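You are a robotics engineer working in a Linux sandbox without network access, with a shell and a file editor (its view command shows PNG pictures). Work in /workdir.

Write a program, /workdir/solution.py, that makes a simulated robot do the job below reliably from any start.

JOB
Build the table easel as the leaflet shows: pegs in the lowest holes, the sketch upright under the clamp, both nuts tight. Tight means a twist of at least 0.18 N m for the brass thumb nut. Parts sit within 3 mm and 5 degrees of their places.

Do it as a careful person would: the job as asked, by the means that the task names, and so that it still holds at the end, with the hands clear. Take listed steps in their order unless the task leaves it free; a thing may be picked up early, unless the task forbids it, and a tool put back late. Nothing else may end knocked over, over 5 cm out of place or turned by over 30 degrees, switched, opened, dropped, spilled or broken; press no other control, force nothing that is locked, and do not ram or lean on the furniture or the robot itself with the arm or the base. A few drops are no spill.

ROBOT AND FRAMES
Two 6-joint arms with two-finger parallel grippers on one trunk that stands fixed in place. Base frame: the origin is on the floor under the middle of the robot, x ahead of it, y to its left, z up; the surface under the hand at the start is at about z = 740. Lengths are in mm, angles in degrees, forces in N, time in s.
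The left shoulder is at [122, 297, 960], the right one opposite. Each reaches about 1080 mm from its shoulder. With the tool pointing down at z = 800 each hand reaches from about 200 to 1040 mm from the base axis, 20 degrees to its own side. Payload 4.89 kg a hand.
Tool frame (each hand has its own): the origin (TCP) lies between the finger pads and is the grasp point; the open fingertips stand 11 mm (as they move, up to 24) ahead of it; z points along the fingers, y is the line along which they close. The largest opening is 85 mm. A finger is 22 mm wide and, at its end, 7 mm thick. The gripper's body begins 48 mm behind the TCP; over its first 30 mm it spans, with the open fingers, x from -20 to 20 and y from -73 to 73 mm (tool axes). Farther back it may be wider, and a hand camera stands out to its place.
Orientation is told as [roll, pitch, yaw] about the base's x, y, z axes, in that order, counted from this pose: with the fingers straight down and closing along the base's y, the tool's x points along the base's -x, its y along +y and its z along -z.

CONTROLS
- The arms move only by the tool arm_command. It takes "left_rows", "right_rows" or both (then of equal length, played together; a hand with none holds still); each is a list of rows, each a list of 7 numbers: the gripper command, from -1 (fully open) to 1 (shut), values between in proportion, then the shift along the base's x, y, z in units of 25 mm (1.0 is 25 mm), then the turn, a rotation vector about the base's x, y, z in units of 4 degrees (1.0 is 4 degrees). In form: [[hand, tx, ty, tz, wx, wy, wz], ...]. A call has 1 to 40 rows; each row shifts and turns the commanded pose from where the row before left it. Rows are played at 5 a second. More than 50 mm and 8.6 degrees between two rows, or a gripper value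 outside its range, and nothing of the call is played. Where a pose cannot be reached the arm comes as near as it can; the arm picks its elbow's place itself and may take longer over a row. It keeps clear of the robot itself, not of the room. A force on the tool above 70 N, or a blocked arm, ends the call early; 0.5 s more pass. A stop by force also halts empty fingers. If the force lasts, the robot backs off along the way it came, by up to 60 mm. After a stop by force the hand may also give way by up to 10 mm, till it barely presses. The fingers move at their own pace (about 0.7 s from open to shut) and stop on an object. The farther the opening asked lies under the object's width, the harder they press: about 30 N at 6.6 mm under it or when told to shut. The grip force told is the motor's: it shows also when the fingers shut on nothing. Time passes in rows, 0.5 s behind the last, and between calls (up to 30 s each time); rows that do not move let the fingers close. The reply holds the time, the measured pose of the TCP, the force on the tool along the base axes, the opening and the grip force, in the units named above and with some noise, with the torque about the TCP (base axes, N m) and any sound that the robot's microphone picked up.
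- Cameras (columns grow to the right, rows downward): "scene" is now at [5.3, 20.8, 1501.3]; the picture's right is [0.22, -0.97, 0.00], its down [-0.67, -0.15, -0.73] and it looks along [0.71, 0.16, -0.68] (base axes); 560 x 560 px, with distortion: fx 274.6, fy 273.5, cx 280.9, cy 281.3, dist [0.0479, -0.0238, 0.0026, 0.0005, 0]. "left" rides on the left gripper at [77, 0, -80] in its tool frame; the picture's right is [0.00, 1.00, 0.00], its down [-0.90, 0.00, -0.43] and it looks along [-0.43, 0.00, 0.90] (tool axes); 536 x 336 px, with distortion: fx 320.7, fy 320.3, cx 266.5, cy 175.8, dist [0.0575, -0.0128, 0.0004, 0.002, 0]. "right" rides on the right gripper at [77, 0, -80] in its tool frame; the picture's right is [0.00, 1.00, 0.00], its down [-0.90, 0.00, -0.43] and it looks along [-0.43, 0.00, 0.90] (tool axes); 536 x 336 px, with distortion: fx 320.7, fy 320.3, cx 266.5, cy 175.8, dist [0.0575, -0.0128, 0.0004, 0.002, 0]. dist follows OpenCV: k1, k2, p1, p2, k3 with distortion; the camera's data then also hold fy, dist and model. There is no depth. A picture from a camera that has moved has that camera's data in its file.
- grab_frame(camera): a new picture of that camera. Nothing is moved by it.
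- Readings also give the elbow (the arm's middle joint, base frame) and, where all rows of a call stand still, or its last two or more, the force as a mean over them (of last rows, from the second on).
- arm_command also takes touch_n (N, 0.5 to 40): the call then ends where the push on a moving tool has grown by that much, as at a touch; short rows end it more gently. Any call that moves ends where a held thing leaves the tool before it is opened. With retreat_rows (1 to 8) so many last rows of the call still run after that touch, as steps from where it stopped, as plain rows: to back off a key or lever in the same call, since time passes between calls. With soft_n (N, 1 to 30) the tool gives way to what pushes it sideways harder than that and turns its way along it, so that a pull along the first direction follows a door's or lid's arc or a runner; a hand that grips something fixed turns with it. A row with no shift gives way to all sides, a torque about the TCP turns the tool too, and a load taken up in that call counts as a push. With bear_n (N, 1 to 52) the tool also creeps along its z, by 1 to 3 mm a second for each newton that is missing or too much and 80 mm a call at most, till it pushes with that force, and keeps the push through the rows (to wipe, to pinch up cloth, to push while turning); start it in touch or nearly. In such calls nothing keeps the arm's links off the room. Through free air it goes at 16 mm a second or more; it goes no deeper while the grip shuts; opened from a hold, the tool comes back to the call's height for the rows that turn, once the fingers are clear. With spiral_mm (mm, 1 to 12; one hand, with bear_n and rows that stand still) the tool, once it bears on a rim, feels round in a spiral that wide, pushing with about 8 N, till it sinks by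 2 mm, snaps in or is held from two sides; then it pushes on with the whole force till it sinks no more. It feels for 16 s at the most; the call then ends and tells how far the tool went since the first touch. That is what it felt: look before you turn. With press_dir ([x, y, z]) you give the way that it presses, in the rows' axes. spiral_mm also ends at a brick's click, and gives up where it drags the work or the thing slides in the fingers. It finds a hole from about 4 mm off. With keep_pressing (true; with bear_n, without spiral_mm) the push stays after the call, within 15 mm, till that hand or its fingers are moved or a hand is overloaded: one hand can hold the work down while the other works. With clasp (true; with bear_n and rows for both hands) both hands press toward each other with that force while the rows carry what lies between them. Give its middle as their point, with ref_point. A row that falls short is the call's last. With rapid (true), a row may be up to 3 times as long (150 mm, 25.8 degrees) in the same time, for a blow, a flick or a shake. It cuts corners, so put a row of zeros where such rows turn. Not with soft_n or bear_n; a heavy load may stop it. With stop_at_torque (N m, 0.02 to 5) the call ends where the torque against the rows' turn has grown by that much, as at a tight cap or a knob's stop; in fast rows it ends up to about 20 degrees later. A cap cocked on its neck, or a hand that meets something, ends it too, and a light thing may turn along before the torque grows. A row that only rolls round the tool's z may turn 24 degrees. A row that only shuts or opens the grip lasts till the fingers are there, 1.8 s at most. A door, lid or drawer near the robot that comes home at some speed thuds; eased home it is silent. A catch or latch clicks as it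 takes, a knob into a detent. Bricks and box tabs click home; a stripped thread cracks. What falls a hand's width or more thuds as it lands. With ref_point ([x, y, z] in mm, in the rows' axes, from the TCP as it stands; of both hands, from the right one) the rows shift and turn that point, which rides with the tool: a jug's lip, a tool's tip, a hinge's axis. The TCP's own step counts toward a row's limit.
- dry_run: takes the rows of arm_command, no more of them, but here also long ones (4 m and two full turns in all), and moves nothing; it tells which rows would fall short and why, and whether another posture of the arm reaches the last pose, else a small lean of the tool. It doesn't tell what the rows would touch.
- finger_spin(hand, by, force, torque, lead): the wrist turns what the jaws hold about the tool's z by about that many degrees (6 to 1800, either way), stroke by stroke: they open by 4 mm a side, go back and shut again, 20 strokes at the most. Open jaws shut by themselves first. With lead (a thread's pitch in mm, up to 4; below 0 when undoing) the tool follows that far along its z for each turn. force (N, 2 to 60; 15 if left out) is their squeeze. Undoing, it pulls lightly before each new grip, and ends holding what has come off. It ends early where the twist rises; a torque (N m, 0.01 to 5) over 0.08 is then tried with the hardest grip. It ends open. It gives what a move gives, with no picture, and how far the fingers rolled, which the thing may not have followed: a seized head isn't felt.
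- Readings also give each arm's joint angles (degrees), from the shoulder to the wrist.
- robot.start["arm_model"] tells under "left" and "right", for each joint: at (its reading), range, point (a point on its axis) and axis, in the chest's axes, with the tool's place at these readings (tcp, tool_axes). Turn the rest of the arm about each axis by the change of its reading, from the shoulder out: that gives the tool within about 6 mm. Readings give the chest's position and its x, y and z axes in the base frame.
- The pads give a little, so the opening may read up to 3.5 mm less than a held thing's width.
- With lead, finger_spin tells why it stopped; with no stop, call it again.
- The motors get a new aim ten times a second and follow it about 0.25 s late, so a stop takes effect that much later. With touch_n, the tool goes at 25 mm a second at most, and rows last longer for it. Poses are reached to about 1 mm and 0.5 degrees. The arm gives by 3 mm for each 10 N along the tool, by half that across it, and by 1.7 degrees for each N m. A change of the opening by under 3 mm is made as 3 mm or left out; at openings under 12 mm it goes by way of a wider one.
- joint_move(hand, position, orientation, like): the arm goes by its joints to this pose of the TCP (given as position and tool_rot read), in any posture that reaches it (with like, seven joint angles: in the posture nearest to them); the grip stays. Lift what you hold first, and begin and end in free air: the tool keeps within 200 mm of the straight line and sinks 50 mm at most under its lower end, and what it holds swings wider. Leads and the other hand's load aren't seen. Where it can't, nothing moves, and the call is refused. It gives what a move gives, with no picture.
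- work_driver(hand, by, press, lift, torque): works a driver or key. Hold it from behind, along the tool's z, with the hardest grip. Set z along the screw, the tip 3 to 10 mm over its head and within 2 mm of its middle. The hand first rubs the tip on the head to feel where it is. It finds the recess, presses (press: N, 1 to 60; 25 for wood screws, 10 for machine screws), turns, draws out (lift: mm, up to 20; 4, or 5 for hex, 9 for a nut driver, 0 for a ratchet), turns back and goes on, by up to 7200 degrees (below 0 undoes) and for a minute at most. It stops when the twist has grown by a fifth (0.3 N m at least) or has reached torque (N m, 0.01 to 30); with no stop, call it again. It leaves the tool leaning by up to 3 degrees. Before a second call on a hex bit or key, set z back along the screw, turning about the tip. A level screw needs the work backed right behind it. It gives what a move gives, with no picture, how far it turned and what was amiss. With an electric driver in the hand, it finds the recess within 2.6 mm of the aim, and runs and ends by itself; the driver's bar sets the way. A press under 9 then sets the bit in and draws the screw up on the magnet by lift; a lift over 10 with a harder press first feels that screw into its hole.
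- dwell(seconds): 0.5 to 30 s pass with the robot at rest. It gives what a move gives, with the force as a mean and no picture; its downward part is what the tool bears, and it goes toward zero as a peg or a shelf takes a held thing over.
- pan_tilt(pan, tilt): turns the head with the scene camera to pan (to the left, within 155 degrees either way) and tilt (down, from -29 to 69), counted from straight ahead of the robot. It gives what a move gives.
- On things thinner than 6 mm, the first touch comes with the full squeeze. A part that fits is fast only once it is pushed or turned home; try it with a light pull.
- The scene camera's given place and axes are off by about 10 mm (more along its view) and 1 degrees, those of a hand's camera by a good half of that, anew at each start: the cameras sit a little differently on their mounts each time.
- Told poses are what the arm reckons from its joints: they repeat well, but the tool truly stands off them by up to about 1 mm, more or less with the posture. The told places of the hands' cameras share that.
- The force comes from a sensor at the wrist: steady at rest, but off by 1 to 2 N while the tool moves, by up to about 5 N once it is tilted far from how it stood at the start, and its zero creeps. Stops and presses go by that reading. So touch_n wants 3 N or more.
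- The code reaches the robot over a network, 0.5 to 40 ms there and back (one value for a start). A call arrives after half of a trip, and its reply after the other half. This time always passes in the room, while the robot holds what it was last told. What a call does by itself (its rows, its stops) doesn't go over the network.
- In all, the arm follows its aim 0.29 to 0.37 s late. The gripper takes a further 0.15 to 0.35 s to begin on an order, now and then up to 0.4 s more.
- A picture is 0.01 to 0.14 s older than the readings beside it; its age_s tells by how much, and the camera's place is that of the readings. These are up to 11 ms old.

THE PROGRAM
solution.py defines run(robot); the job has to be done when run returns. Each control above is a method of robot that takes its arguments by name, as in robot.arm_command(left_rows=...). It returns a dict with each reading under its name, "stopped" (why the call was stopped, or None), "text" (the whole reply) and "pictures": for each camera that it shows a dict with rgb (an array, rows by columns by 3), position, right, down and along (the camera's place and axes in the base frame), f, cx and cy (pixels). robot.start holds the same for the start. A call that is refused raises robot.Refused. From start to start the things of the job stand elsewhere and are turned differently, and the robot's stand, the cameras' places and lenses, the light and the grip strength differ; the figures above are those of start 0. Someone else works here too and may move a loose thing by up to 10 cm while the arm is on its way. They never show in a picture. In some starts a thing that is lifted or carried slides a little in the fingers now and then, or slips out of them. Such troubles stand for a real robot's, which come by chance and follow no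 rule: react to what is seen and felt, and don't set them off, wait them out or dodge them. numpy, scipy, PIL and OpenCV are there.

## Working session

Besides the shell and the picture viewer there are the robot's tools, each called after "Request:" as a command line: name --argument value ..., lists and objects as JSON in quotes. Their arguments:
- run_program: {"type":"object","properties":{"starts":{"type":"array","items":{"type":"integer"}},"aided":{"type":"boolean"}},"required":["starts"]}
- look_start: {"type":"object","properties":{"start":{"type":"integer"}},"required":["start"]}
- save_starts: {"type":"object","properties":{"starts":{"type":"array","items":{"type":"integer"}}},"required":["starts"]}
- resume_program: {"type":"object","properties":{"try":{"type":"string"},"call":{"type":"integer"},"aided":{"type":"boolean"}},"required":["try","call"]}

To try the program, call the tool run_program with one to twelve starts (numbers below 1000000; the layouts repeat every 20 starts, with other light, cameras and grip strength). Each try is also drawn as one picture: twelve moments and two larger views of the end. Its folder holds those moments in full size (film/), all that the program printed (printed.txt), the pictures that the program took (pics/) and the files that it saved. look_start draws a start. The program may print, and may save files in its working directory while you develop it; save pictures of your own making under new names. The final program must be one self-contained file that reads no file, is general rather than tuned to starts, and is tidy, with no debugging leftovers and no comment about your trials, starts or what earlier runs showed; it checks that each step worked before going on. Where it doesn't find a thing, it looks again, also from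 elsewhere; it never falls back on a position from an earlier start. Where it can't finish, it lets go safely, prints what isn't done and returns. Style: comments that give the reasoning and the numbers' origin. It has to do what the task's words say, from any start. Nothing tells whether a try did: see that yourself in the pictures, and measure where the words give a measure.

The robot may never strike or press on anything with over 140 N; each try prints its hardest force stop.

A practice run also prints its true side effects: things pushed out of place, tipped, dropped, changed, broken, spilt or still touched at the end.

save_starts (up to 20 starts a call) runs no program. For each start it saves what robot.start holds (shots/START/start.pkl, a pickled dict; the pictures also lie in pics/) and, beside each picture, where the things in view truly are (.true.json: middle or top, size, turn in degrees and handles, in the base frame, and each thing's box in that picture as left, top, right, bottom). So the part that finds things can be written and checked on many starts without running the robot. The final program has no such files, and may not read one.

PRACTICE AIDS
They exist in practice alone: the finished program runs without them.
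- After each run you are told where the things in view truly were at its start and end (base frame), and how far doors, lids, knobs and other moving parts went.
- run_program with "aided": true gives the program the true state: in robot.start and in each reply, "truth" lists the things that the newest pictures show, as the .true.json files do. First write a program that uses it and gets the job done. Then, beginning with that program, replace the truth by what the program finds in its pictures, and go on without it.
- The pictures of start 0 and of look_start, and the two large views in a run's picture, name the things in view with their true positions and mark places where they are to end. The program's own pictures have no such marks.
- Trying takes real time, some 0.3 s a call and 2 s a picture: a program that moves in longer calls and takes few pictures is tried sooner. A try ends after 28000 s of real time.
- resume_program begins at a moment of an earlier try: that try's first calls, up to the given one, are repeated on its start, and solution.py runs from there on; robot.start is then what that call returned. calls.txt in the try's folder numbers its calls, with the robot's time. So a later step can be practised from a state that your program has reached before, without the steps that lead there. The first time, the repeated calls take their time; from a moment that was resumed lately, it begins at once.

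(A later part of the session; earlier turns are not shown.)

```bash
cd /workdir/dev; sed -n 1,45p p1_geometry.py; sed -n '/^class Thing/,$p' p2_shapes.py; ls ../runs/054_start* | grep -v -E '^(v|s)[0-9]' | head -60; cat sm.sh
```

```text
"""Builds the table easel in the leaflet's order.

The hand cameras survey the table, and each part is found by its colour and then by fitting
its edges. The base is set where both arms reach well. Every part is looked at before it is
taken, measured in the fingers together with its mates, pressed home by feel, and looked at
again once it is let go. After any mishap the hands are freed and the table is surveyed anew.
"""
import collections
import contextlib
import copy
import functools
import itertools

import cv2
import numpy as np
from scipy import ndimage
from scipy.spatial.distance import cdist
from scipy.spatial.transform import Rotation

# ---------------------------------------------------------------------------
# Poses: 4 x 4 matrices, lengths in mm, angles in degrees.
# ---------------------------------------------------------------------------
X, Y, Z = np.eye(3)
inv = np.linalg.inv


def unit(v):
    v = np.asarray(v, float)
    return v / np.linalg.norm(v, axis=-1, keepdims=True)


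def shift(x=0.0, y=0.0, z=0.0):
    T = np.eye(4)
    T[:3, 3] = x, y, z
    return T


def turn(rotvec):
    T = np.eye(4)
    T[:3, :3] = cv2.Rodrigues(np.radians(np.asarray(rotvec, float)))[0]
    return T


def rx(a):
    return turn(X * a)
../runs/054_start122:
calls.txt
film
film.png
pics
printed.txt
solution.py

../runs/054_start205:
calls.txt
film
film.png
pics
printed.txt
solution.py

../runs/054_start75:
calls.txt
film
film.png
pics
printed.txt
solution.py

../runs/054_start96:
calls.txt
film
film.png
pics
printed.txt
solution.py
#!/bin/bash
# summary of a batch: troubles and retries
for d in /workdir/runs/$1_start*; do echo "${d##*start}: $(grep -h 'TROUBLE\|AGAIN\|  route\|poked' $d/log.txt | cut -c1-90 | sed 's/TROUBLE //; s/  */ /g' | tr '\n' ';' | cut -c1-400) stuck $(grep -c ' stuck ' $d/log.txt) spiral $(grep -c ' spiral ' $d/log.txt)"; done
```

```bash
cd /workdir/dev; grep -n "^def \|^class \|^[A-Z_]* = " p1_geometry.py p2_shapes.py p4_fit.py p7_sight.py; sed -n '/^def fit/,/^def /p' p4_fit.py p7_sight.py; grep -n "CLOSE_UP =\|FROM_AFAR =" -B2 p*.py; ls ../runs/047_start161 | grep state
```

```text
p1_geometry.py:27:def unit(v):
p1_geometry.py:32:def shift(x=0.0, y=0.0, z=0.0):
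p1_geometry.py:38:def turn(rotvec):
p1_geometry.py:44:def rx(a):
p1_geometry.py:48:def ry(a):
p1_geometry.py:52:def rz(a):
p1_geometry.py:56:def apply(T, points):
p1_geometry.py:60:def rotvec_of(T):
p1_geometry.py:64:def twist(v):
p1_geometry.py:71:def untwist(T):
p1_geometry.py:75:def moved(T, offset):
p1_geometry.py:80:def gap(A, B):
p1_geometry.py:86:def heading(v):
p1_geometry.py:90:def swing(a, b):
p1_geometry.py:96:def wrap(angle):
p2_shapes.py:7:class Shape:
p2_shapes.py:79:def hidden(points, eye, solids, grow=-0.3):
p2_shapes.py:93:def placed(shape, pose):
p2_shapes.py:98:def corners(pose, half):
p4_fit.py:6:class View:
p4_fit.py:82:class Trace:
p4_fit.py:124:def adjust(sightings, poses, sigma, reaches=(8, 4, 2.5)):
p7_sight.py:9:FROM_AFAR = (10, 10, 1e-3, 1e-3, 1e-3, 5)
p7_sight.py:10:CLOSE_UP = (10, 10, 0.7, 1e-3, 1e-3, 5)
p7_sight.py:15:LOOKS = {
p7_sight.py:31:def colours(view):
p7_sight.py:45:def share(traces):
p7_sight.py:50:def fit(views, things, pivot, sigma, screens=(), reaches=(8, 4, 2.5)):
p7_sight.py:63:def sketch_seen(views, pose):
p7_sight.py:76:def figure(kind, rest):
p7_sight.py:90:def distinct(found, apart):
p7_sight.py:99:def locate(views, kind, places, screens):
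p7_sight.py:122:class Plan:
p7_sight.py:217:def inset(polygon, points):
p7_sight.py:223:def calibrate(arm, views, base, screens=()):
def fit(views, things, pivot, sigma, screens=(), reaches=(8, 4, 2.5)):
    """The move, along and about the pivot's axes, that lays the things on their edges
    together, and the share of the edges that are then met."""
    def move(x):
        return pivot @ twist(x) @ inv(pivot)

    pairs = list(itertools.product(views, things))
    x, traces = adjust([(v, t.shape, [*screens, *(s for o in things if o is not t for s in o.solids())])
                        for v, t in pairs],
                       lambda x: [inv(v.pose) @ move(x) @ t.pose for v, t in pairs], sigma, reaches)
    return move(x), share(traces)


def sketch_seen(views, pose):
p7_sight.py-7-# How far a resting thing's pose may be off, in mm and degrees. From afar, its height is better
p7_sight.py-8-# taken from what it lies on; close up, the arm's own error of up to 1 mm shows in it.
p7_sight.py:9:FROM_AFAR = (10, 10, 1e-3, 1e-3, 1e-3, 5)
p7_sight.py:10:CLOSE_UP = (10, 10, 0.7, 1e-3, 1e-3, 5)
state_00.pkl
state_01.pkl
state_02.pkl
state_03.pkl
state_04.pkl
state_05.pkl
state_06.pkl
state_07.pkl
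state_08.pkl
state_09.pkl
state_10.pkl
state_102.pkl
state_105.pkl
state_11.pkl
state_113.pkl
state_12.pkl
state_13.pkl
state_14.pkl
state_15.pkl
state_16.pkl
```

```bash
cd /workdir/dev; mkdir -p bak_054 && cp p[0-9]_*.py bak_054/; cat > e50.py <<'EOF'
from ed import *
f='p9_job.py'
sub(f,'''    def inspect(self, arm, thing, goal):
''','''    def offset(self, views, thing, starts, sigma=(2, 2, 3, 1, 1, 1)):
        """By the best of the fits from those starts: the share of a part's edges that are met,
        and how its middle is shifted and turned from its pose."""
        middle, trials = shift(*thing.hull().mean(0)), []
        for start in starts:
            pose = thing.pose @ start
            move, edges = fit(views, [Thing(thing.kind, pose)], thing.pose @ middle, sigma, self.solids([thing]))
            offset = untwist(inv(thing.pose @ middle) @ move @ pose @ middle)
            trials.append((edges - np.abs(start[:3, 3]) @ (0.002, 0, 0.02), edges, offset))
        _, edges, offset = max(trials, key=lambda trial: trial[0])
        log("  result", thing.kind, offset, edges, len(views), [round(float(t[1]), 2) for t in trials])  #DEV
        [shot("done_" + thing.kind, v, [t for t in self.built() if t is not thing] + [Thing(thing.kind, thing.pose @ middle @ twist(offset) @ inv(middle))]) for v in views[:4]]  #DEV
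        return edges, offset

    def inspect(self, arm, thing, goal):
''')
sub(f,'''        middle = thing.hull().mean(0)
        if thing.kind == "peg":     # the push''','''        if thing.kind == "peg":     # the push''')
between(f,'''            trials = []
            for start in starts:
                move, edges = fit(views, [Thing(thing.kind, goal @ start)]''','''            # In one picture, up to half''','''            edges, offset = self.offset(views, thing, starts)
''')
sub(f,'''                return goal, apply(inv(goal) @ found, middle) - middle
''','''                return goal, offset
''')
sub(f,'''    # -- After a mishap ---''','''    def nudge(self, arm, spot, depth):
        """Push with shut fingers on a face, whose normal is the spot's z, so far past the spot.
        This goes by sight, as the easel tips from 3 N on, which the wrist hardly feels."""
        balls, obstacles, ways = hand_balls(0), self.obstacles(arm), []
        for lean, towards, roll in itertools.product((20, 35, 50, 65), range(0, 360, 30), range(0, 360, 90)):
            tool = rz(towards) @ ry(lean) @ rz(roll) @ DOWN
            tip = min(apply(tool, balls[:, :3]) - np.outer(balls[:, 3], Z), key=lambda point: point[2])
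            way = [spot @ shift(*(height * Z - tip)) @ tool for height in (-depth, AMPLE / 4, 12, 30)]
            room = self.room_along(arm, way[1:], obstacles, 0, close=True, enough=AMPLE - 1)
            if room >= AMPLE - 1 and way[0][2, 2] < -0.3:
                ways.append((self.ease(arm, way[-1]) - lean / 10, way))
        arm.opening = 0
        for merit, (end, _, near, far) in sorted(ways, key=lambda way: -way[0])[:3]:
            poses = self.route(arm, far)
            if poses is not None and not arm.play(poses):
                arm.way_out = far
                arm.jaws(0)
                arm.settle(near)
                arm.line(end, 1.5, rest=1, touch_n=6)
                log("  nudged", len(ways), merit, (inv(spot) @ end)[:3, 2], (arm.pose - end)[:3, 3] @ spot[:3, :3], arm.force @ spot[:3, :3], arm.reply["stopped"])  #DEV
                arm.line(near, 1.5)
                return arm.back_out()
        log("  NO NUDGE", len(ways))  #DEV

    def check_canvas(self, last):
        """Only weight keeps the canvas against the uprights. If a jolt moves it forward, the
        clamp, whose middle lies over the canvas's back edge, tips back by its 5 degrees of play.
        Pictures tell these to 0.5 mm and 1 degree."""
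        canvas, clamp = self.built(["canvas"]) + self.built(["clamp"])
        arms = sorted(self.arms, key=lambda arm: -arm.sign * self.base.pose[1, 3])
        for arm, depth in zip(arms[:1] * 3 + arms[1:] * 2, (2, 2, 3, 3, 0)):
            views = self.close_ups(arm, canvas.middle())
            self.sight_easel(views)
            _, canvas_off = self.offset(views, canvas, [shift(0, y) for y in (0, -2.5, -5)], (2, 2, 1, 2, 1, 1))
            _, clamp_off = self.offset(views, clamp, [rx(a) for a in (0, -4, 4)], (1, 1, 2, 3, 1, 1))
            log("  TRUE", [(t["name"].split()[-1], t["centre"], t["tilt"]) for t in arm.robot.grab_frame(camera="scene").get("truth", []) if "canvas" in t["name"] and "holder" not in t["name"]])  #DEV
            if depth and canvas_off[1] < -0.8:
                self.nudge(arm, canvas.pose @ shift(0, -CANVAS[1] / 2, CANVAS[2] / 2) @ rx(90), depth)
            elif depth and abs(clamp_off[3]) > 2.5:
                self.nudge(arm, clamp.pose @ shift(0, -22, BOARD), depth - 1)
            else:
                break
        for thing, off in ((canvas, canvas_off), (clamp, clamp_off)):
            if last and (np.linalg.norm(off[:3]) > 3 or np.linalg.norm(off[3:]) > 4):
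                self.flaws.append("the %s has shifted from its place" % thing.kind)

    # -- After a mishap ---''')
sub(f,'''    tasks += [("fitting the " + kind, functools.partial(job.build, kind, place)) for kind, place in STEPS]
''','''    for kind, place in STEPS:
        tasks.append(("fitting the " + kind, functools.partial(job.build, kind, place)))
        if kind in ("clamp", "cup"):
            tasks.append(("checking the canvas", functools.partial(job.check_canvas, last=kind == "cup")))
''')
EOF
python3 e50.py; sed -n '/^def twist/,/^def moved/p' p1_geometry.py
cat > z_jolt.py <<'EOF'
# experiment: push the canvas forward from behind, then let the check deal with it
_check=Job.check_canvas
def check_canvas(self,last):
    canvas=self.built(['canvas'])[0]
    arm=max(self.arms,key=lambda arm:arm.sign*self.base.pose[1,3])
    z=(63,95)[int(self.base.pose[0,3]*7+last)%2]
    if JOLT[last]:
        self.sight_easel(self.close_ups(arm,canvas.middle()))
        log('JOLT',z)
        self.nudge(arm,canvas.pose@shift(0,8,z)@rx(-90),5)
    _check(self,last)
Job.check_canvas=check_canvas
JOLT=(True,True)
EOF
python3 build.py strict stop=11 resume=047_start163:10 z_jolt.py
```

```text
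def twist(v):
    """The pose that shifts by v[:3] and turns by the rotation vector v[3:]."""
    T = turn(v[3:])
    T[:3, 3] = v[:3]
    return T


def untwist(T):
    return np.r_[T[:3, 3], rotvec_of(T)]


def moved(T, offset):
resume at call [['402', '706.9', 's', 'arm_command'], ['403', '707.0', 's', 'grab_frame']] 706.9
2456 lines
```

Request:
resume_program --try "047_start163" --call 403 --aided true

```text
start 163: the program ran to its end; ended at 740 s after 22 calls; force stops 0; side effects: none; picture: runs/069_start163/film.png
truly, at the start (base frame, mm): easel base middle [697.0, 21.0, 770.0], turned -61.0 degrees; canvas ledge middle [695.0, 394.0, 749.0], turned 89.0 degrees; sketched canvas middle [832.0, -256.0, 811.0], turned -76.0 degrees; canvas clamp middle [789.0, 333.0, 749.0], turned -89.0 degrees; top rail middle [853.0, 297.0, 746.0], turned -91.0 degrees; steel water cup middle [726.0, -383.0, 765.0], turned -4.0 degrees; easel upright middle [537.0, 342.0, 748.0], turned 12.0 degrees; ledge peg middle [878.0, -40.0, 764.0], turned -96.0 degrees; brass washer middle [568.0, -176.0, 769.0], turned -89.0 degrees; easel upright middle [610.0, 311.0, 748.0], turned 2.0 degrees; ledge peg middle [899.0, -111.0, 764.0], turned 118.0 degrees; brass washer middle [569.0, -231.0, 769.0], turned -89.0 degrees; brass thumb nut middle [567.0, -306.0, 767.0], turned -89.0 degrees; brass thumb nut middle [623.0, -305.0, 767.0], turned -89.0 degrees; small parts block middle [593.0, -245.0, 754.0], turned -89.0 degrees
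truly, at the end (base frame, mm): easel base middle [596.0, -1.0, 770.0], turned -90.0 degrees; canvas ledge middle [625.0, -1.0, 845.0], turned -90.0 degrees; sketched canvas middle [631.0, 0.0, 912.0], turned -90.0 degrees; canvas clamp middle [651.0, 0.0, 976.0], turned -90.0 degrees; top rail middle [853.0, 297.0, 746.0], turned -91.0 degrees; steel water cup middle [630.0, -425.0, 762.0], turned 75.0 degrees; easel upright middle [642.0, 60.0, 888.0], turned -90.0 degrees; ledge peg middle [615.0, 60.0, 831.0], turned 102.0 degrees; brass washer middle [568.0, -176.0, 769.0], turned -89.0 degrees; easel upright middle [643.0, -61.0, 888.0], turned -90.0 degrees; ledge peg middle [615.0, -60.0, 831.0], turned -85.0 degrees; brass washer middle [569.0, -231.0, 769.0], turned -89.0 degrees; brass thumb nut middle [567.0, -306.0, 767.0], turned -89.0 degrees; brass thumb nut middle [623.0, -305.0, 767.0], turned -89.0 degrees
```

```bash
cd /workdir; cat runs/069_start163/printed.txt; cut -c1-220 runs/069_start163/log.txt
```

```text
 711.1   arrived 2.22 0.30
 724.5   easel [ 0.04  0.41 -0.01 -0.   -0.    0.21] 0.81
 724.5 JOLT 95
 724.5   NO NUDGE 0
 738.7   easel [-0.05  0.12  0.03 -0.   -0.   -0.02] 0.81
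 738.7   result canvas [-0.66  0.5  -0.56 -0.33 -0.23 -0.22] 0.92 5 [0.92, 0.92, 0.92]
 738.7   result clamp [ 0.    0.27 -0.17  0.09 -0.11 -0.12] 0.90 5 [0.9, 0.9, 0.9]
 738.7   TRUE [('ledge', [625.0, -1.0, 845.0], 11), ('canvas', [631.0, 0.0, 912.0], 11), ('clamp', [651.0, 0.0, 976.0], 11)]
 738.7 == checkpoint 11
```

```bash
cd /workdir/dev; cat t_st.py offline.py | head -70
```

```text
from offline import *
g=load('x_dev.py'); globals().update(g); g['log']=lambda *a:print(*[('%.2f'%x if isinstance(x,float) else x) for x in a]); g['extra']=lambda a:''
def state(run,n):
    W=Job(FakeRobot(0)); DEV['W']=W; restore(W,pickle.load(open(f'/workdir/runs/{run}/state_{n:02d}.pkl','rb')))
    for a in W.arms: a.pose=a.aim=a.rest
    return W
import pickle,glob,sys,os
class FakeRobot:
    class Refused(Exception): pass
    def __init__(s,n=0): s.start=pickle.load(open(f'/workdir/shots/{n}/start.pkl','rb'))
def load(*extra):
    g={}
    src=''.join(open(p).read() for p in sorted(glob.glob('/workdir/dev/p[0-9]*_*.py')))
    for e in extra: src+='\n\n'+open('/workdir/dev/'+e).read()
    open('/tmp/all_%d.py'%os.getpid(),'w').write(src)
    exec(compile(src,'/tmp/all_%d.py'%os.getpid(),'exec'),g); return g
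def views(g,s,W):
    out=[]
    for d in pickle.load(open(glob.glob(f'/workdir/runs/01[45]_start{s}/survey.pkl')[0],'rb')):
        a=W.arms[d['side']=='right']; a.pose,a.width=d['tool'],d['width']
        out.append(g['View'](dict(rgb=d['rgb'],f=d['f'][0],fy=d['f'][1],cx=d['c'][0],cy=d['c'][1],dist=d['dist']),a))
    return out
```

```bash
cd /workdir/dev; cat > t_nudge.py <<'EOF'
from t_st import *
import time,re
src=open('p9_job.py').read()
def ways_for(self,arm,spot,depth=2):
    balls, obstacles, ways = hand_balls(0), self.obstacles(arm), []
    for lean, towards, roll in itertools.product((20, 35, 50, 65), range(0, 360, 30), range(0, 360, 90)):
        tool = rz(towards) @ ry(lean) @ rz(roll) @ DOWN
        tip = min(apply(tool, balls[:, :3]) - np.outer(balls[:, 3], Z), key=lambda point: point[2])
        way = [spot @ shift(*(height * Z - tip)) @ tool for height in (-depth, AMPLE / 4, 12, 30)]
        room = self.room_along(arm, way[1:], obstacles, 0, close=True, enough=AMPLE - 1)
        if room >= AMPLE - 1 and way[0][2, 2] < -0.3:
            ways.append((self.ease(arm, way[-1]) - lean / 10, lean,towards,roll))
    return len(ways),(tuple(np.round(max(ways),1).tolist()) if ways else None)
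for d in sorted(glob.glob('/workdir/runs/04[47]_start*')):
    if not os.path.exists(d+'/state_16.pkl'): continue
    W=state(os.path.basename(d),16); c,k=W.built(['canvas'])+W.built(['clamp'])
    arm=max(W.arms,key=lambda arm:arm.sign*W.base.pose[1,3]); t=time.time()
    print(d[-3:],W.base.pose[:2,3].round(),round(heading(W.base.pose[:3,0])+90),'front',ways_for(W,arm,c.pose@shift(0,-8,63)@rx(90)),'clamp',ways_for(W,arm,k.pose@shift(0,-22,12)),'back',ways_for(W,arm,c.pose@shift(0,8,63)@rx(-90)),'%.1f'%(time.time()-t))
EOF
python3 t_nudge.py
```

```text
137 [595. -20.] 0 front (36, (-2.0, 20.0, 120.0, 270.0)) clamp (2, (-3.5, 35.0, 330.0, 270.0)) back (0, None) 0.3
138 [596.  80.] 10 front (36, (-2.0, 20.0, 150.0, 270.0)) clamp (2, (-3.5, 35.0, 330.0, 90.0)) back (0, None) 0.3
139 [619.  77.] 6 front (36, (-2.0, 20.0, 150.0, 270.0)) clamp (1, (-3.5, 35.0, 330.0, 90.0)) back (0, None) 0.3
140 [657. 111.] -11 front (43, (-2.0, 20.0, 150.0, 270.0)) clamp (2, (-3.5, 35.0, 330.0, 90.0)) back (0, None) 0.3
141 [666.  -1.] 0 front (39, (-2.0, 20.0, 120.0, 90.0)) clamp (2, (-3.5, 35.0, 330.0, 270.0)) back (0, None) 0.3
142 [615. -50.] 0 front (39, (-2.0, 20.0, 120.0, 270.0)) clamp (2, (-3.5, 35.0, 330.0, 270.0)) back (0, None) 0.3
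143 [596.  -0.] 0 front (36, (-2.0, 20.0, 120.0, 90.0)) clamp (2, (-3.5, 35.0, 330.0, 270.0)) back (0, None) 0.3
144 [668. 101.] -1 front (40, (-2.0, 20.0, 150.0, 270.0)) clamp (1, (-3.5, 35.0, 330.0, 90.0)) back (0, None) 0.3
146 [616.  -1.] 0 front (36, (-2.0, 20.0, 120.0, 90.0)) clamp (2, (-3.5, 35.0, 330.0, 270.0)) back (0, None) 0.3
147 [595. -50.] 0 front (38, (-2.0, 20.0, 120.0, 270.0)) clamp (2, (-3.5, 35.0, 330.0, 270.0)) back (0, None) 0.3
148 [627. -50.] 0 front (39, (-2.0, 20.0, 120.0, 270.0)) clamp (2, (-3.5, 35.0, 330.0, 270.0)) back (0, None) 0.3
161 [664.  -1.] 0 front (39, (-2.0, 20.0, 120.0, 90.0)) clamp (2, (-3.5, 35.0, 330.0, 270.0)) back (0, None) 0.3
162 [616. -50.] 0 front (39, (-2.0, 20.0, 120.0, 270.0)) clamp (2, (-3.5, 35.0, 330.0, 270.0)) back (0, None) 0.3
163 [596.  -0.] 0 front (36, (-2.0, 20.0, 120.0, 90.0)) clamp (2, (-3.5, 35.0, 330.0, 270.0)) back (0, None) 0.3
164 [665. 100.] 0 front (40, (-2.0, 20.0, 150.0, 270.0)) clamp (1, (-3.5, 35.0, 330.0, 90.0)) back (0, None) 0.3
165 [585. 130.] 10 front (36, (-2.0, 20.0, 150.0, 180.0)) clamp (1, (-3.5, 35.0, 330.0, 90.0)) back (3, (-6.2, 35.0, 240.0, 180.0)) 0.3
166 [615.  -0.] 0 front (36, (-2.0, 20.0, 120.0, 90.0)) clamp (2, (-3.5, 35.0, 330.0, 270.0)) back (0, None) 0.3
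167 [594. -50.] 0 front (39, (-2.0, 20.0, 120.0, 270.0)) clamp (2, (-3.5, 35.0, 330.0, 270.0)) back (0, None) 0.3
```

```bash
cd /workdir/dev; cat > z_state.py <<'EOF'
# experiment: build the program's state in the middle of a try of a final build
def run(robot):
    job=Job(robot); DEV['W']=job
    (x,y,yaw),n=WHERE
    job.base=Thing('base',shift(x,y,740)@rz(yaw)); job.base.place=shift(); job.things=[job.base]
    for kind,place in STEPS[:n]:
        t=Thing(kind,job.base.pose@place); t.place=EASEL@inv(FEET)@place if kind=='upright' else place; t.pose=job.base.pose@t.place; job.things.append(t)
    job.things.append(Thing('unknown',shift(1130,0,740),plain_shape((640,1600,275))))
    for arm in job.arms: arm.opening=arm.width
    for arm in job.arms:
        job.park(job.other(arm))
        views=job.close_ups(arm,apply(job.base.pose,(0,0,30)),1.1)
        tints=np.vstack([v.tints()[~v.blind&(v.rgb[...,0]<250)] for v in views])
        arm.teal=np.median(tints[tints[:,0]<np.percentile(tints[:,0],15)+0.1],0)
        for _ in range(2):
            pose,edges=calibrate(arm,views,job.base.pose,job.solids([job.base]))
            log('cal',arm.side,len(views),edges,untwist(inv(CAMERA)@arm.mount),pose[:3,3])
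            job.move_easel(pose@inv(job.base.pose))
    job.table=job.base.pose[2,3]
    job.things=job.built()
    checkpoint(job,10)
    job.things.append(Thing('unknown',shift(1130,0,740),plain_shape((640,1600,275))))
    job.check_canvas(True)
    for arm in job.arms: job.park(arm)
    print(job.flaws)
EOF
python3 - <<'EOF'
from ed import *
f='p9_job.py'
sub(f,'''        """Push with shut fingers on a face, whose normal is the spot's z, so far past the spot.
        This goes by sight, as the easel tips from 3 N on, which the wrist hardly feels."""
        balls, obstacles, ways = hand_balls(0), self.obstacles(arm), []
        for lean, towards, roll in itertools.product((20, 35, 50, 65), range(0, 360, 30), range(0, 360, 90)):
            tool = rz(towards) @ ry(lean) @ rz(roll) @ DOWN
''','''        """Push with shut fingers against a spot's z, so deep past it, the hand leaning to its y.
        This goes by sight, as the easel tips from 3 N on, which the wrist hardly feels."""
        balls, obstacles, ways = hand_balls(0), self.obstacles(arm), []
        for lean, aside, roll in itertools.product((20, 30, 40), (0, -30, 30), range(0, 360, 90)):
            tool = rz(aside) @ rx(-lean) @ rz(roll) @ DOWN
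''')
sub(f,'clamp.pose @ shift(0, -22, BOARD), depth - 1)','clamp.pose @ shift(0, -24, BOARD) @ rz(180), depth - 1)')
s=open('t_nudge.py').read()
s=s.replace('(20, 35, 50, 65), range(0, 360, 30)','(20, 30, 40), (0, -30, 30)').replace('rz(towards) @ ry(lean)','rz(towards) @ rx(-lean)').replace('shift(0,-22,12)','shift(0,-24,12)@rz(180)').replace('return len(ways),(tuple(np.round(max(ways),1).tolist())','return len(ways),(tuple(np.round(max(ways,key=lambda w:w[0]),1).tolist())')
open('t_nudge.py','w').write(s)
EOF
python3 t_nudge.py | cut -c1-110; python3 build.py z_state.py; echo 'WHERE=((595,80,-80),7)' >> ../solution.py
```

```text
137 [595. -20.] 0 front (34, (-2.0, 20.0, 0.0, 0.0)) clamp (4, (-3.0, 30.0, -30.0, 0.0)) back (0, None) 0.1
138 [596.  80.] 10 front (35, (-2.0, 20.0, 0.0, 0.0)) clamp (2, (-4.0, 40.0, -30.0, 0.0)) back (0, None) 0.1
139 [619.  77.] 6 front (34, (-2.0, 20.0, 0.0, 0.0)) clamp (4, (-3.0, 30.0, -30.0, 0.0)) back (0, None) 0.1
140 [657. 111.] -11 front (33, (-2.0, 20.0, 0.0, 0.0)) clamp (4, (-3.0, 30.0, -30.0, 0.0)) back (0, None) 0.1
141 [666.  -1.] 0 front (34, (-2.0, 20.0, 0.0, 180.0)) clamp (2, (-4.0, 40.0, -30.0, 0.0)) back (0, None) 0.1
142 [615. -50.] 0 front (34, (-2.0, 20.0, 0.0, 0.0)) clamp (2, (-4.0, 40.0, -30.0, 0.0)) back (0, None) 0.1
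143 [596.  -0.] 0 front (34, (-2.0, 20.0, 0.0, 180.0)) clamp (3, (-3.0, 30.0, -30.0, 0.0)) back (0, None) 0.1
144 [668. 101.] -1 front (34, (-2.0, 20.0, 0.0, 0.0)) clamp (3, (-3.0, 30.0, -30.0, 0.0)) back (0, None) 0.1
146 [616.  -1.] 0 front (34, (-2.0, 20.0, 0.0, 180.0)) clamp (3, (-3.0, 30.0, -30.0, 0.0)) back (0, None) 0.1
147 [595. -50.] 0 front (34, (-2.0, 20.0, 0.0, 0.0)) clamp (2, (-4.0, 40.0, -30.0, 0.0)) back (0, None) 0.1
148 [627. -50.] 0 front (34, (-2.0, 20.0, 0.0, 0.0)) clamp (2, (-4.0, 40.0, -30.0, 0.0)) back (0, None) 0.1
161 [664.  -1.] 0 front (34, (-2.0, 20.0, 0.0, 180.0)) clamp (2, (-4.0, 40.0, -30.0, 0.0)) back (0, None) 0.1
162 [616. -50.] 0 front (34, (-2.0, 20.0, 0.0, 0.0)) clamp (4, (-3.0, 30.0, -30.0, 0.0)) back (0, None) 0.1
163 [596.  -0.] 0 front (34, (-2.0, 20.0, 0.0, 180.0)) clamp (4, (-3.0, 30.0, -30.0, 0.0)) back (0, None) 0.1
164 [665. 100.] 0 front (34, (-2.0, 20.0, 0.0, 0.0)) clamp (3, (-3.0, 30.0, -30.0, 0.0)) back (0, None) 0.1
165 [585. 130.] 10 front (35, (-2.0, 20.0, 0.0, 0.0)) clamp (2, (-4.0, 40.0, -30.0, 0.0)) back (0, None) 0.1
166 [615.  -0.] 0 front (34, (-2.0, 20.0, 0.0, 180.0)) clamp (3, (-3.0, 30.0, -30.0, 0.0)) back (0, None) 0.1
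167 [594. -50.] 0 front (34, (-2.0, 20.0, 0.0, 0.0)) clamp (2, (-4.0, 40.0, -30.0, 0.0)) back (0, None) 0.1
2468 lines
```

Request:
resume_program --try "057_start218" --call 287 --aided true

```text
start 218: the program ran to its end; ended at 554 s after 54 calls; force stops 0; side effects: none; picture: runs/070_start218/film.png
truly, at the start (base frame, mm): easel base middle [787.0, 67.0, 770.0], turned 5.0 degrees; canvas ledge middle [696.0, 429.0, 749.0], turned -97.0 degrees; sketched canvas middle [826.0, -137.0, 811.0], turned -80.0 degrees; canvas clamp middle [782.0, 408.0, 749.0], turned -88.0 degrees; top rail middle [850.0, 396.0, 746.0], turned -89.0 degrees; steel water cup middle [540.0, -180.0, 765.0], turned -5.0 degrees; easel upright middle [528.0, 339.0, 748.0], turned 1.0 degrees; ledge peg middle [571.0, 32.0, 764.0], turned 144.0 degrees; brass washer middle [672.0, -128.0, 769.0], turned -101.0 degrees; easel upright middle [593.0, 429.0, 748.0], turned 0.0 degrees; ledge peg middle [662.0, 272.0, 764.0], turned 9.0 degrees; brass washer middle [661.0, -182.0, 769.0], turned -101.0 degrees; brass thumb nut middle [643.0, -255.0, 767.0], turned -101.0 degrees; brass thumb nut middle [698.0, -265.0, 767.0], turned -101.0 degrees; small parts block middle [682.0, -201.0, 754.0], turned -101.0 degrees; canvas holder middle [826.0, -137.0, 755.0], turned -80.0 degrees
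truly, at the end (base frame, mm): easel base middle [595.0, 80.0, 770.0], turned -80.0 degrees; canvas ledge middle [624.0, 85.0, 845.0], turned -80.0 degrees; sketched canvas middle [630.0, 86.0, 912.0], turned -80.0 degrees; canvas clamp middle [650.0, 91.0, 976.0], turned -80.0 degrees; top rail middle [850.0, 396.0, 746.0], turned -89.0 degrees; steel water cup middle [540.0, -180.0, 765.0], turned -5.0 degrees; easel upright middle [631.0, 147.0, 888.0], turned -80.0 degrees; ledge peg middle [624.0, 25.0, 831.0], turned -67.0 degrees; brass washer middle [672.0, -128.0, 769.0], turned -101.0 degrees; easel upright middle [652.0, 29.0, 888.0], turned -80.0 degrees; ledge peg middle [603.0, 142.0, 831.0], turned -126.0 degrees; brass washer middle [661.0, -182.0, 769.0], turned -101.0 degrees; brass thumb nut middle [643.0, -255.0, 767.0], turned -101.0 degrees; brass thumb nut middle [698.0, -265.0, 767.0], turned -101.0 degrees
[]
```

```bash
cd /workdir; cut -c1-220 runs/070_start218/log.txt; ls runs/070_start218 | grep jpg
```

```text
 479.9   pads 0.93
 479.9 cal left 5 0.94 [-3.27 -2.96  1.93  0.16  0.17 -0.02] [594.65  79.98 740.24]
 479.9   pads 0.93
 479.9 cal left 5 0.96 [-3.27 -2.97  1.93  0.16  0.17 -0.02] [594.66  79.98 740.24]
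 484.1   arrived 1.51 0.30
 497.8   pads 0.93
 497.8 cal right 5 0.95 [ 1.19 -1.47 -3.04 -0.09 -0.37 -0.05] [595.67  79.63 740.84]
 497.8   pads 0.93
 497.8 cal right 5 0.96 [ 1.19 -1.47 -3.04 -0.09 -0.38 -0.05] [595.68  79.63 740.85]
 497.8 == checkpoint 10
 502.9   arrived 0.86 0.22
 515.6   easel [-0.95 -0.78 -0.66 -0.   -0.    0.06] 0.70
 515.6   result canvas [ 0.49 -3.35 -1.   -0.18 -0.32  0.03] 0.85 5 [0.85, 0.85, 0.84]
 515.6   result clamp [-0.52  0.51 -1.16 -5.17  0.05 -0.01] 0.88 5 [0.88, 0.88, 0.88]
 515.6   TRUE [('ledge', [623.0, 85.0, 846.0], 9), ('canvas', [625.0, 85.0, 913.0], 11), ('clamp', [648.0, 90.0, 976.0], 16)]
 531.8   nudged 35 -2.00 [ 0.   -0.34 -0.94] [-1.11  1.29 -0.9 ] [0.6  1.41 3.79] None
 549.4   easel [ 0.34  0.86 -1.16 -0.   -0.    0.  ] 0.77
 549.4   result canvas [-0.02  0.65 -0.72 -0.38 -0.15  0.01] 0.89 5 [0.89, 0.88, 0.88]
 549.4   result clamp [-0.68  1.25 -0.36 -0.09 -0.01 -0.02] 0.87 5 [0.87, 0.87, 0.87]
 549.4   TRUE [('ledge', [624.0, 85.0, 845.0], 11), ('canvas', [630.0, 86.0, 912.0], 11), ('clamp', [650.0, 91.0, 976.0], 11)]
 553.6   arrived 1.90 0.28
s001_done_canvas.jpg
s002_done_canvas.jpg
s003_done_canvas.jpg
s004_done_canvas.jpg
s005_done_clamp.jpg
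s006_done_clamp.jpg
s007_done_clamp.jpg
s008_done_clamp.jpg
s009_done_canvas.jpg
s010_done_canvas.jpg
s011_done_canvas.jpg
s012_done_canvas.jpg
s013_done_clamp.jpg
s014_done_clamp.jpg
s015_done_clamp.jpg
s016_done_clamp.jpg
```

```bash
cd /workdir/dev; python3 build.py z_state.py; echo 'WHERE=((565.2,81.3,-70.3),13)' >> ../solution.py; tail -2 ../runs/057_start216/calls.txt; head -3 ../runs/061_start216/calls.txt;  tail -4 ../runs/061_start216/calls.txt
```

```text
2468 lines
480 1070.7 s grab_frame
481 1074.5 s arm_command
1 2.1 s arm_command
2 5.0 s arm_command
3 6.9 s arm_command
481 1074.5 s arm_command
482 1074.5 s grab_frame
483 1074.5 s grab_frame
484 1074.5 s grab_frame
```

Request:
resume_program --try "057_start216" --call 481 --aided true

```text
start 216: the program ran to its end; ended at 1165 s after 54 calls; force stops 0; side effects: none; picture: runs/071_start216/film.png
truly, at the start (base frame, mm): easel base middle [609.0, 91.0, 770.0], turned -171.0 degrees; canvas ledge middle [645.0, 326.0, 749.0], turned -94.0 degrees; sketched canvas middle [872.0, -110.0, 811.0], turned -106.0 degrees; canvas clamp middle [735.0, 363.0, 749.0], turned -86.0 degrees; top rail middle [795.0, 320.0, 746.0], turned -90.0 degrees; steel water cup middle [671.0, -60.0, 765.0], turned -176.0 degrees; easel upright middle [515.0, 378.0, 748.0], turned -3.0 degrees; ledge peg middle [477.0, -33.0, 764.0], turned -153.0 degrees; brass washer middle [571.0, -164.0, 769.0], turned -86.0 degrees; easel upright middle [568.0, 365.0, 748.0], turned -3.0 degrees; ledge peg middle [611.0, -65.0, 764.0], turned -133.0 degrees; brass washer middle [575.0, -219.0, 769.0], turned -86.0 degrees; brass thumb nut middle [576.0, -294.0, 767.0], turned -86.0 degrees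; brass thumb nut middle [631.0, -290.0, 767.0], turned -86.0 degrees; small parts block middle [599.0, -232.0, 754.0], turned -86.0 degrees; canvas holder middle [872.0, -110.0, 755.0], turned -106.0 degrees
truly, at the end (base frame, mm): easel base middle [565.0, 81.0, 770.0], turned -70.0 degrees; canvas ledge middle [593.0, 91.0, 846.0], turned -70.0 degrees; sketched canvas middle [599.0, 92.0, 912.0], turned -70.0 degrees; canvas clamp middle [618.0, 100.0, 976.0], turned -70.0 degrees; top rail middle [631.0, 105.0, 998.0], turned 110.0 degrees; steel water cup middle [545.0, -13.0, 774.0], turned 115.0 degrees; easel upright middle [629.0, 41.0, 888.0], turned -71.0 degrees; ledge peg middle [563.0, 144.0, 831.0], turned 114.0 degrees; easel upright middle [589.0, 153.0, 888.0], turned -71.0 degrees; ledge peg middle [603.0, 31.0, 831.0], turned 83.0 degrees; brass thumb nut middle [613.0, 161.0, 1014.0], turned -49.0 degrees; brass thumb nut middle [653.0, 49.0, 1014.0], turned 100.0 degrees
[]
```

```bash
cd /workdir; cut -c1-220 runs/071_start216/log.txt; cd dev; python3 -c "
from mont import mont
import cv2,glob
fs=sorted(glob.glob('/workdir/runs/071_start216/s0*.jpg'))
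print([f[-22:] for f in fs])
ims=[cv2.imread(f)[:,:,::-1] for f in (fs[1],fs[2],fs[5],fs[6])]
mont(ims,'/workdir/m0.png',2,0.7)"
```

```text
1087.6   pads 0.96
1087.6 cal left 5 0.91 [-1.83  3.56  4.82  0.17 -0.31  0.13] [565.1   80.32 740.06]
1087.6   pads 0.96
1087.6 cal left 5 0.93 [-1.83  3.56  4.81  0.17 -0.31  0.13] [565.09  80.32 740.06]
1092.1   arrived 1.35 0.14
1106.0   pads 0.96
1106.0 cal right 5 0.91 [-5.16  1.35  0.47 -0.09  0.09  0.1 ] [565.57  80.76 740.27]
1106.0   pads 0.96
1106.0 cal right 5 0.91 [-5.16  1.34  0.47 -0.09  0.09  0.1 ] [565.57  80.75 740.29]
1106.0 == checkpoint 10
1111.3   arrived 1.76 0.37
1124.4   easel [ 0.41 -0.02  0.16 -0.   -0.   -0.09] 0.73
1124.4   result canvas [ 0.43 -1.55 -0.6   1.63  0.06 -0.02] 0.95 5 [0.95, 0.95, 0.95]
1124.4   result clamp [-0.37  0.91 -1.06 -4.13 -0.05  0.16] 0.89 5 [0.89, 0.88, 0.89]
1124.4   TRUE [('ledge', [593.0, 91.0, 846.0], 9), ('canvas', [596.0, 92.0, 912.0], 9), ('clamp', [617.0, 100.0, 976.0], 16)]
1141.5   nudged 32 -2.00 [ 0.   -0.34 -0.94] [-0.54 -0.73  0.87] [-2.13 -2.52  1.99] None
1159.4   easel [-0.11  0.29 -0.11 -0.   -0.   -0.04] 0.74
1159.4   result canvas [ 0.35  0.73  0.14 -0.36  0.01  0.12] 0.98 5 [0.98, 0.98, 0.98]
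1159.4   result clamp [-0.46  1.68 -0.72 -0.05  0.01  0.26] 0.86 5 [0.86, 0.75, 0.86]
1159.4   TRUE [('ledge', [593.0, 91.0, 846.0], 10), ('canvas', [599.0, 92.0, 912.0], 11), ('clamp', [618.0, 100.0, 976.0], 11)]
1164.6   arrived 1.21 0.37
['6/s001_done_canvas.jpg', '6/s002_done_canvas.jpg', '6/s003_done_canvas.jpg', '6/s004_done_canvas.jpg', '16/s005_done_clamp.jpg', '16/s006_done_clamp.jpg', '16/s007_done_clamp.jpg', '16/s008_done_clamp.jpg', '6/s009_done_canvas.jpg', '6/s010_done_canvas.jpg', '6/s011_done_canvas.jpg', '6/s012_done_canvas.jpg', '16/s013_done_clamp.jpg', '16/s014_done_clamp.jpg', '16/s015_done_clamp.jpg', '16/s016_done_clamp.jpg']
```

View /workdir/m0.png

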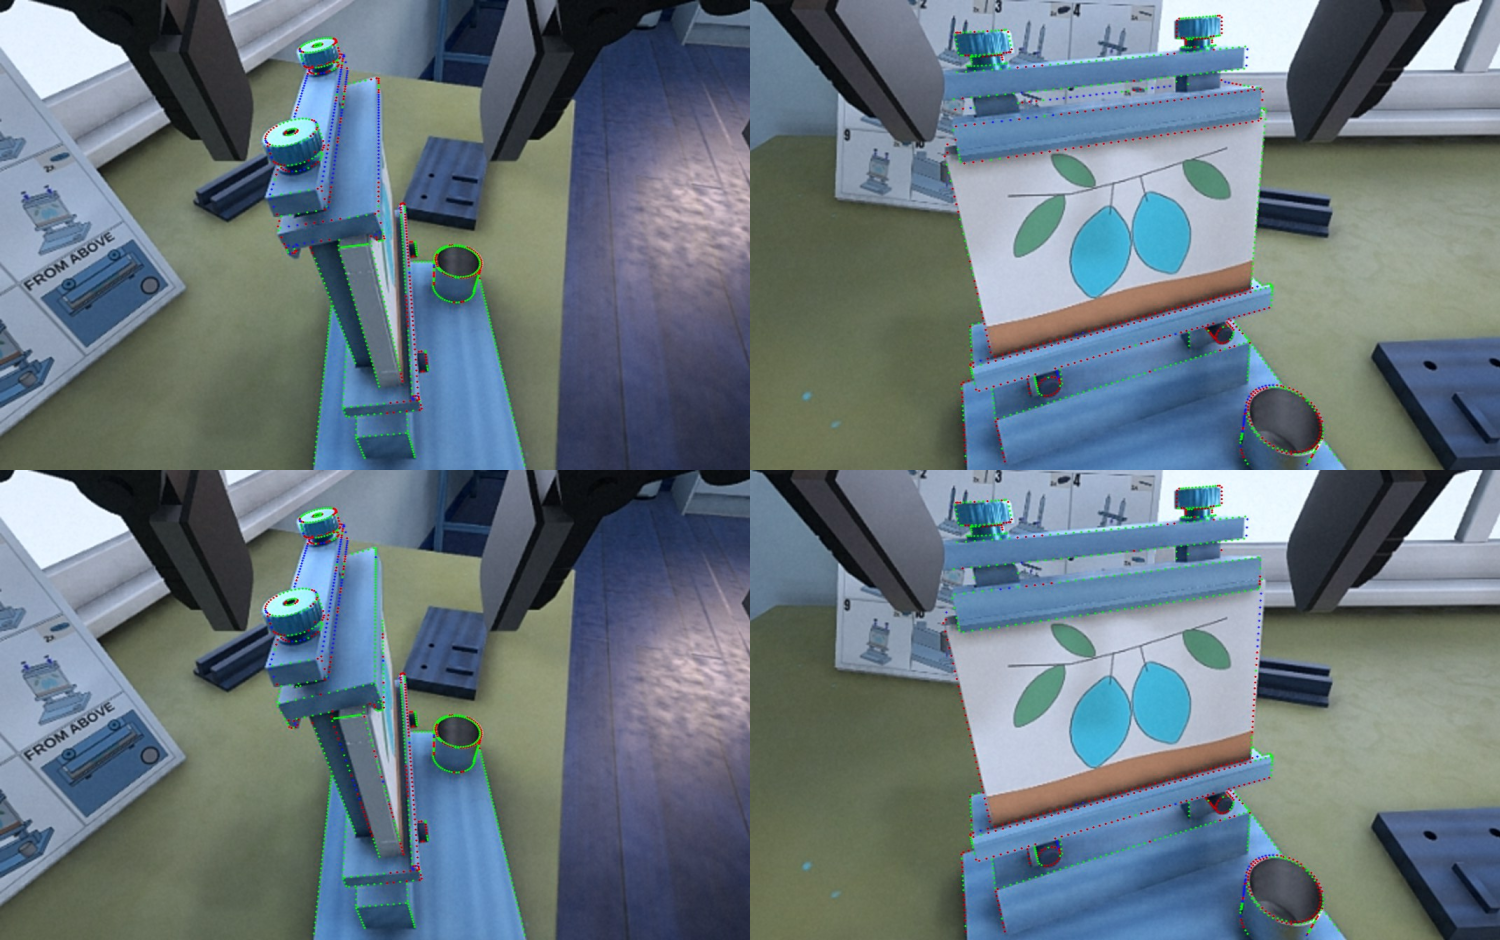

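```bash
cd /workdir/dev; cat > e51.py <<'EOF'
from ed import *
f='p9_job.py'
between(f,'    def nudge(self','    # -- After a mishap ---','''    def nudge(self, arm, spot, depth):
        """Push with shut fingers against a spot's z, so deep past it, the hand leaning to its y.
        This goes by sight: pushed so high up, the easel gives way at a force that the wrist
        hardly feels."""
        balls, obstacles, ways = hand_balls(0), self.obstacles(arm), []
        for lean, aside, roll in itertools.product((20, 30, 40), (0, -30, 30), range(0, 360, 90)):
            tool = rz(aside) @ rx(-lean) @ rz(roll) @ DOWN
            tip = min(apply(tool, balls[:, :3]) - np.outer(balls[:, 3], Z), key=lambda point: point[2])
            way = [spot @ shift(*(height * Z - tip)) @ tool for height in (-depth, 4, 12, 30)]
            if way[0][2, 2] < -0.3 and self.room_along(arm, way[1:], obstacles, 0, close=True) >= AMPLE - 1:
                ways.append((self.ease(arm, way[-1]) - lean / 10, way))
        arm.opening = 0
        for _, (end, _, near, far) in sorted(ways, key=lambda way: -way[0])[:3]:
            poses = self.route(arm, far)
            if poses is not None and not arm.play(poses):
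                arm.way_out = far
                arm.jaws(0)
                arm.settle(near)
                arm.line(end, 1.5, rest=1, touch_n=6)
                log("  nudged", len(ways), (inv(spot) @ end)[:3, 2], (arm.pose - end)[:3, 3] @ spot[:3, :3], arm.force @ spot[:3, :3], arm.reply["stopped"])  #DEV
                arm.line(near, 1.5)
                return arm.back_out()
        log("  NO NUDGE", len(ways))  #DEV

    def check_canvas(self, last):
        """Only its weight keeps the canvas against the uprights. If a jolt moves it forward, the
        clamp, whose middle lies over the canvas's back edge, tips back by its 5 degrees of play.
        Either is pushed home if it is off by more than the pictures' doubt."""
        canvas, clamp = self.built(["canvas"]) + self.built(["clamp"])
        arms = sorted(self.arms, key=lambda arm: -arm.sign * self.base.pose[1, 3])
        for arm, depth in zip(itertools.cycle(arms), (2, 2, 3, 3, None)):
            views = self.close_ups(arm, canvas.middle())
            self.sight_easel(views)
            seen = {canvas: self.offset(views, canvas, [shift(0, y) for y in (0, -2.5, -5)], (2, 2, 1, 2, 1, 1)),
                    clamp: self.offset(views, clamp, [rx(a) for a in (0, -4, 4)], (1, 1, 2, 3, 1, 1))}
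            forward, tilt = -seen[canvas][1][1], seen[clamp][1][3]
            log("  TRUE", [(t["name"].split()[-1], t["centre"], t["tilt"]) for t in arm.robot.grab_frame(camera="scene").get("truth", []) if "canvas" in t["name"] and "holder" not in t["name"]])  #DEV
            if depth and forward > 0.8:
                self.nudge(arm, canvas.pose @ shift(0, -CANVAS[1] / 2, CANVAS[2] / 2) @ rx(90), depth)
            elif depth and abs(tilt) > 2.5:
                self.nudge(arm, clamp.pose @ shift(0, -24, BOARD) @ rz(180), depth - 1)
            else:
                break
        for thing, (edges, offset) in seen.items():
            if last and (edges < 0.47 or np.linalg.norm(offset[:3]) > 3 or np.linalg.norm(offset[3:]) > 4):
                self.flaws.append("the %s has not stayed in its place" % thing.kind)

''')
EOF
python3 e51.py; sed 's/    job.check_canvas(True)/    arm=job.arms[0]; canvas,clamp=job.built(["canvas"])+job.built(["clamp"]); job.check_canvas(True)\n    for arm in job.arms:\n        job.sight_easel(job.close_ups(arm,canvas.middle())); job.nudge(arm, clamp.pose @ shift(0, -24, BOARD) @ rz(180), 2); job.check_canvas(True)/' z_state.py > z_state2.py; python3 build.py z_state2.py; echo 'WHERE=((565.2,81.3,-70.3),13)' >> ../solution.py
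```

```text
2471 lines
```

Request:
resume_program --try "057_start216" --call 481 --aided true

```text
start 216: the program ran to its end; ended at 1271 s after 117 calls; force stops 0; side effects: none; picture: runs/072_start216/film.png
truly, at the start (base frame, mm): easel base middle [609.0, 91.0, 770.0], turned -171.0 degrees; canvas ledge middle [645.0, 326.0, 749.0], turned -94.0 degrees; sketched canvas middle [872.0, -110.0, 811.0], turned -106.0 degrees; canvas clamp middle [735.0, 363.0, 749.0], turned -86.0 degrees; top rail middle [795.0, 320.0, 746.0], turned -90.0 degrees; steel water cup middle [671.0, -60.0, 765.0], turned -176.0 degrees; easel upright middle [515.0, 378.0, 748.0], turned -3.0 degrees; ledge peg middle [477.0, -33.0, 764.0], turned -153.0 degrees; brass washer middle [571.0, -164.0, 769.0], turned -86.0 degrees; easel upright middle [568.0, 365.0, 748.0], turned -3.0 degrees; ledge peg middle [611.0, -65.0, 764.0], turned -133.0 degrees; brass washer middle [575.0, -219.0, 769.0], turned -86.0 degrees; brass thumb nut middle [576.0, -294.0, 767.0], turned -86.0 degrees; brass thumb nut middle [631.0, -290.0, 767.0], turned -86.0 degrees; small parts block middle [599.0, -232.0, 754.0], turned -86.0 degrees; canvas holder middle [872.0, -110.0, 755.0], turned -106.0 degrees
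truly, at the end (base frame, mm): easel base middle [565.0, 81.0, 770.0], turned -70.0 degrees; canvas ledge middle [593.0, 91.0, 845.0], turned -70.0 degrees; sketched canvas middle [598.0, 92.0, 912.0], turned -70.0 degrees; canvas clamp middle [617.0, 100.0, 976.0], turned -70.0 degrees; top rail middle [631.0, 105.0, 998.0], turned 110.0 degrees; steel water cup middle [545.0, -13.0, 774.0], turned 115.0 degrees; easel upright middle [629.0, 41.0, 888.0], turned -71.0 degrees; ledge peg middle [563.0, 144.0, 831.0], turned 114.0 degrees; easel upright middle [589.0, 153.0, 888.0], turned -71.0 degrees; ledge peg middle [603.0, 31.0, 831.0], turned 83.0 degrees; brass thumb nut middle [612.0, 161.0, 1014.0], turned -49.0 degrees; brass thumb nut middle [653.0, 49.0, 1014.0], turned 100.0 degrees
[]
```

```bash
cd /workdir; cut -c1-200 runs/072_start216/log.txt | tail -n +11
```

```text
1111.2   arrived 2.16 0.28
1124.3   easel [ 0.54  0.2   0.23 -0.   -0.    0.02] 0.73
1124.3   result canvas [ 0.56 -1.4  -0.72  1.71  0.03  0.08] 0.98 5 [0.98, 0.98, 0.98]
1124.3   result clamp [-0.45  0.82 -0.69 -3.52 -0.09 -0.03] 0.91 5 [0.88, 0.91, 0.88]
1124.3   TRUE [('ledge', [593.0, 91.0, 846.0], 9), ('canvas', [596.0, 92.0, 912.0], 9), ('clamp', [617.0, 100.0, 976.0], 16)]
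1141.6   nudged 32 [-0.   -0.34 -0.94] [-0.21 -0.53  0.26] [-2.47 -0.67  2.97] None
1149.3   arrived 0.41 0.10
1163.4   easel [-0.3   0.66 -0.43 -0.    0.    0.06] 0.73
1163.4   result canvas [ 0.31  0.43  0.61 -0.17  0.06  0.04] 0.91 5 [0.9, 0.91, 0.91]
1163.4   result clamp [-0.21  1.49 -0.52 -0.07 -0.06 -0.24] 0.84 5 [0.84, 0.63, 0.84]
1163.4   TRUE [('ledge', [593.0, 91.0, 846.0], 10), ('canvas', [599.0, 92.0, 912.0], 11), ('clamp', [618.0, 100.0, 976.0], 11)]
1169.3   arrived 0.93 0.22
1182.4   easel [ 0.49 -0.33 -0.03 -0.    0.   -0.15] 0.75
1194.5   nudged 4 [-0.25 -0.43 -0.87] [-0.02 -0.26  1.31] [1.21 2.63 1.94] None
1211.5   easel [-0.42 -0.33  0.03 -0.   -0.   -0.16] 0.76
1211.5   result canvas [ 0.42  0.84 -0.07 -0.34  0.08  0.16] 0.96 5 [0.96, 0.96, 0.96]
1211.5   result clamp [-0.45  1.48 -0.64  0.02 -0.04  0.19] 0.87 5 [0.87, 0.86, 0.86]
1211.5   TRUE [('ledge', [593.0, 91.0, 845.0], 10), ('canvas', [599.0, 92.0, 912.0], 11), ('clamp', [617.0, 100.0, 976.0], 11)]
1216.7   arrived 1.12 0.17
1230.8   easel [-0.07  0.51 -0.3  -0.    0.    0.31] 0.74
1245.2   nudged 2 [-0.32 -0.56 -0.77] [0.52 0.4  1.32] [0.58 0.98 2.87] None
1252.8   arrived 0.95 0.22
1265.9   easel [ 0.12 -0.59 -0.07 -0.   -0.   -0.25] 0.78
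1265.9   result canvas [ 0.43  0.65  0.15 -0.17 -0.04  0.13] 0.96 5 [0.96, 0.95, 0.95]
1265.9   result clamp [-0.45  1.52 -0.59  0.09 -0.03  0.26] 0.85 5 [0.85, 0.66, 0.85]
1265.9   TRUE [('ledge', [593.0, 91.0, 845.0], 10), ('canvas', [598.0, 92.0, 912.0], 11), ('clamp', [617.0, 100.0, 976.0], 11)]
1271.0   arrived 1.66 0.20
```

```bash
cd /workdir/dev; python3 build.py
```

```text
2442 lines
```

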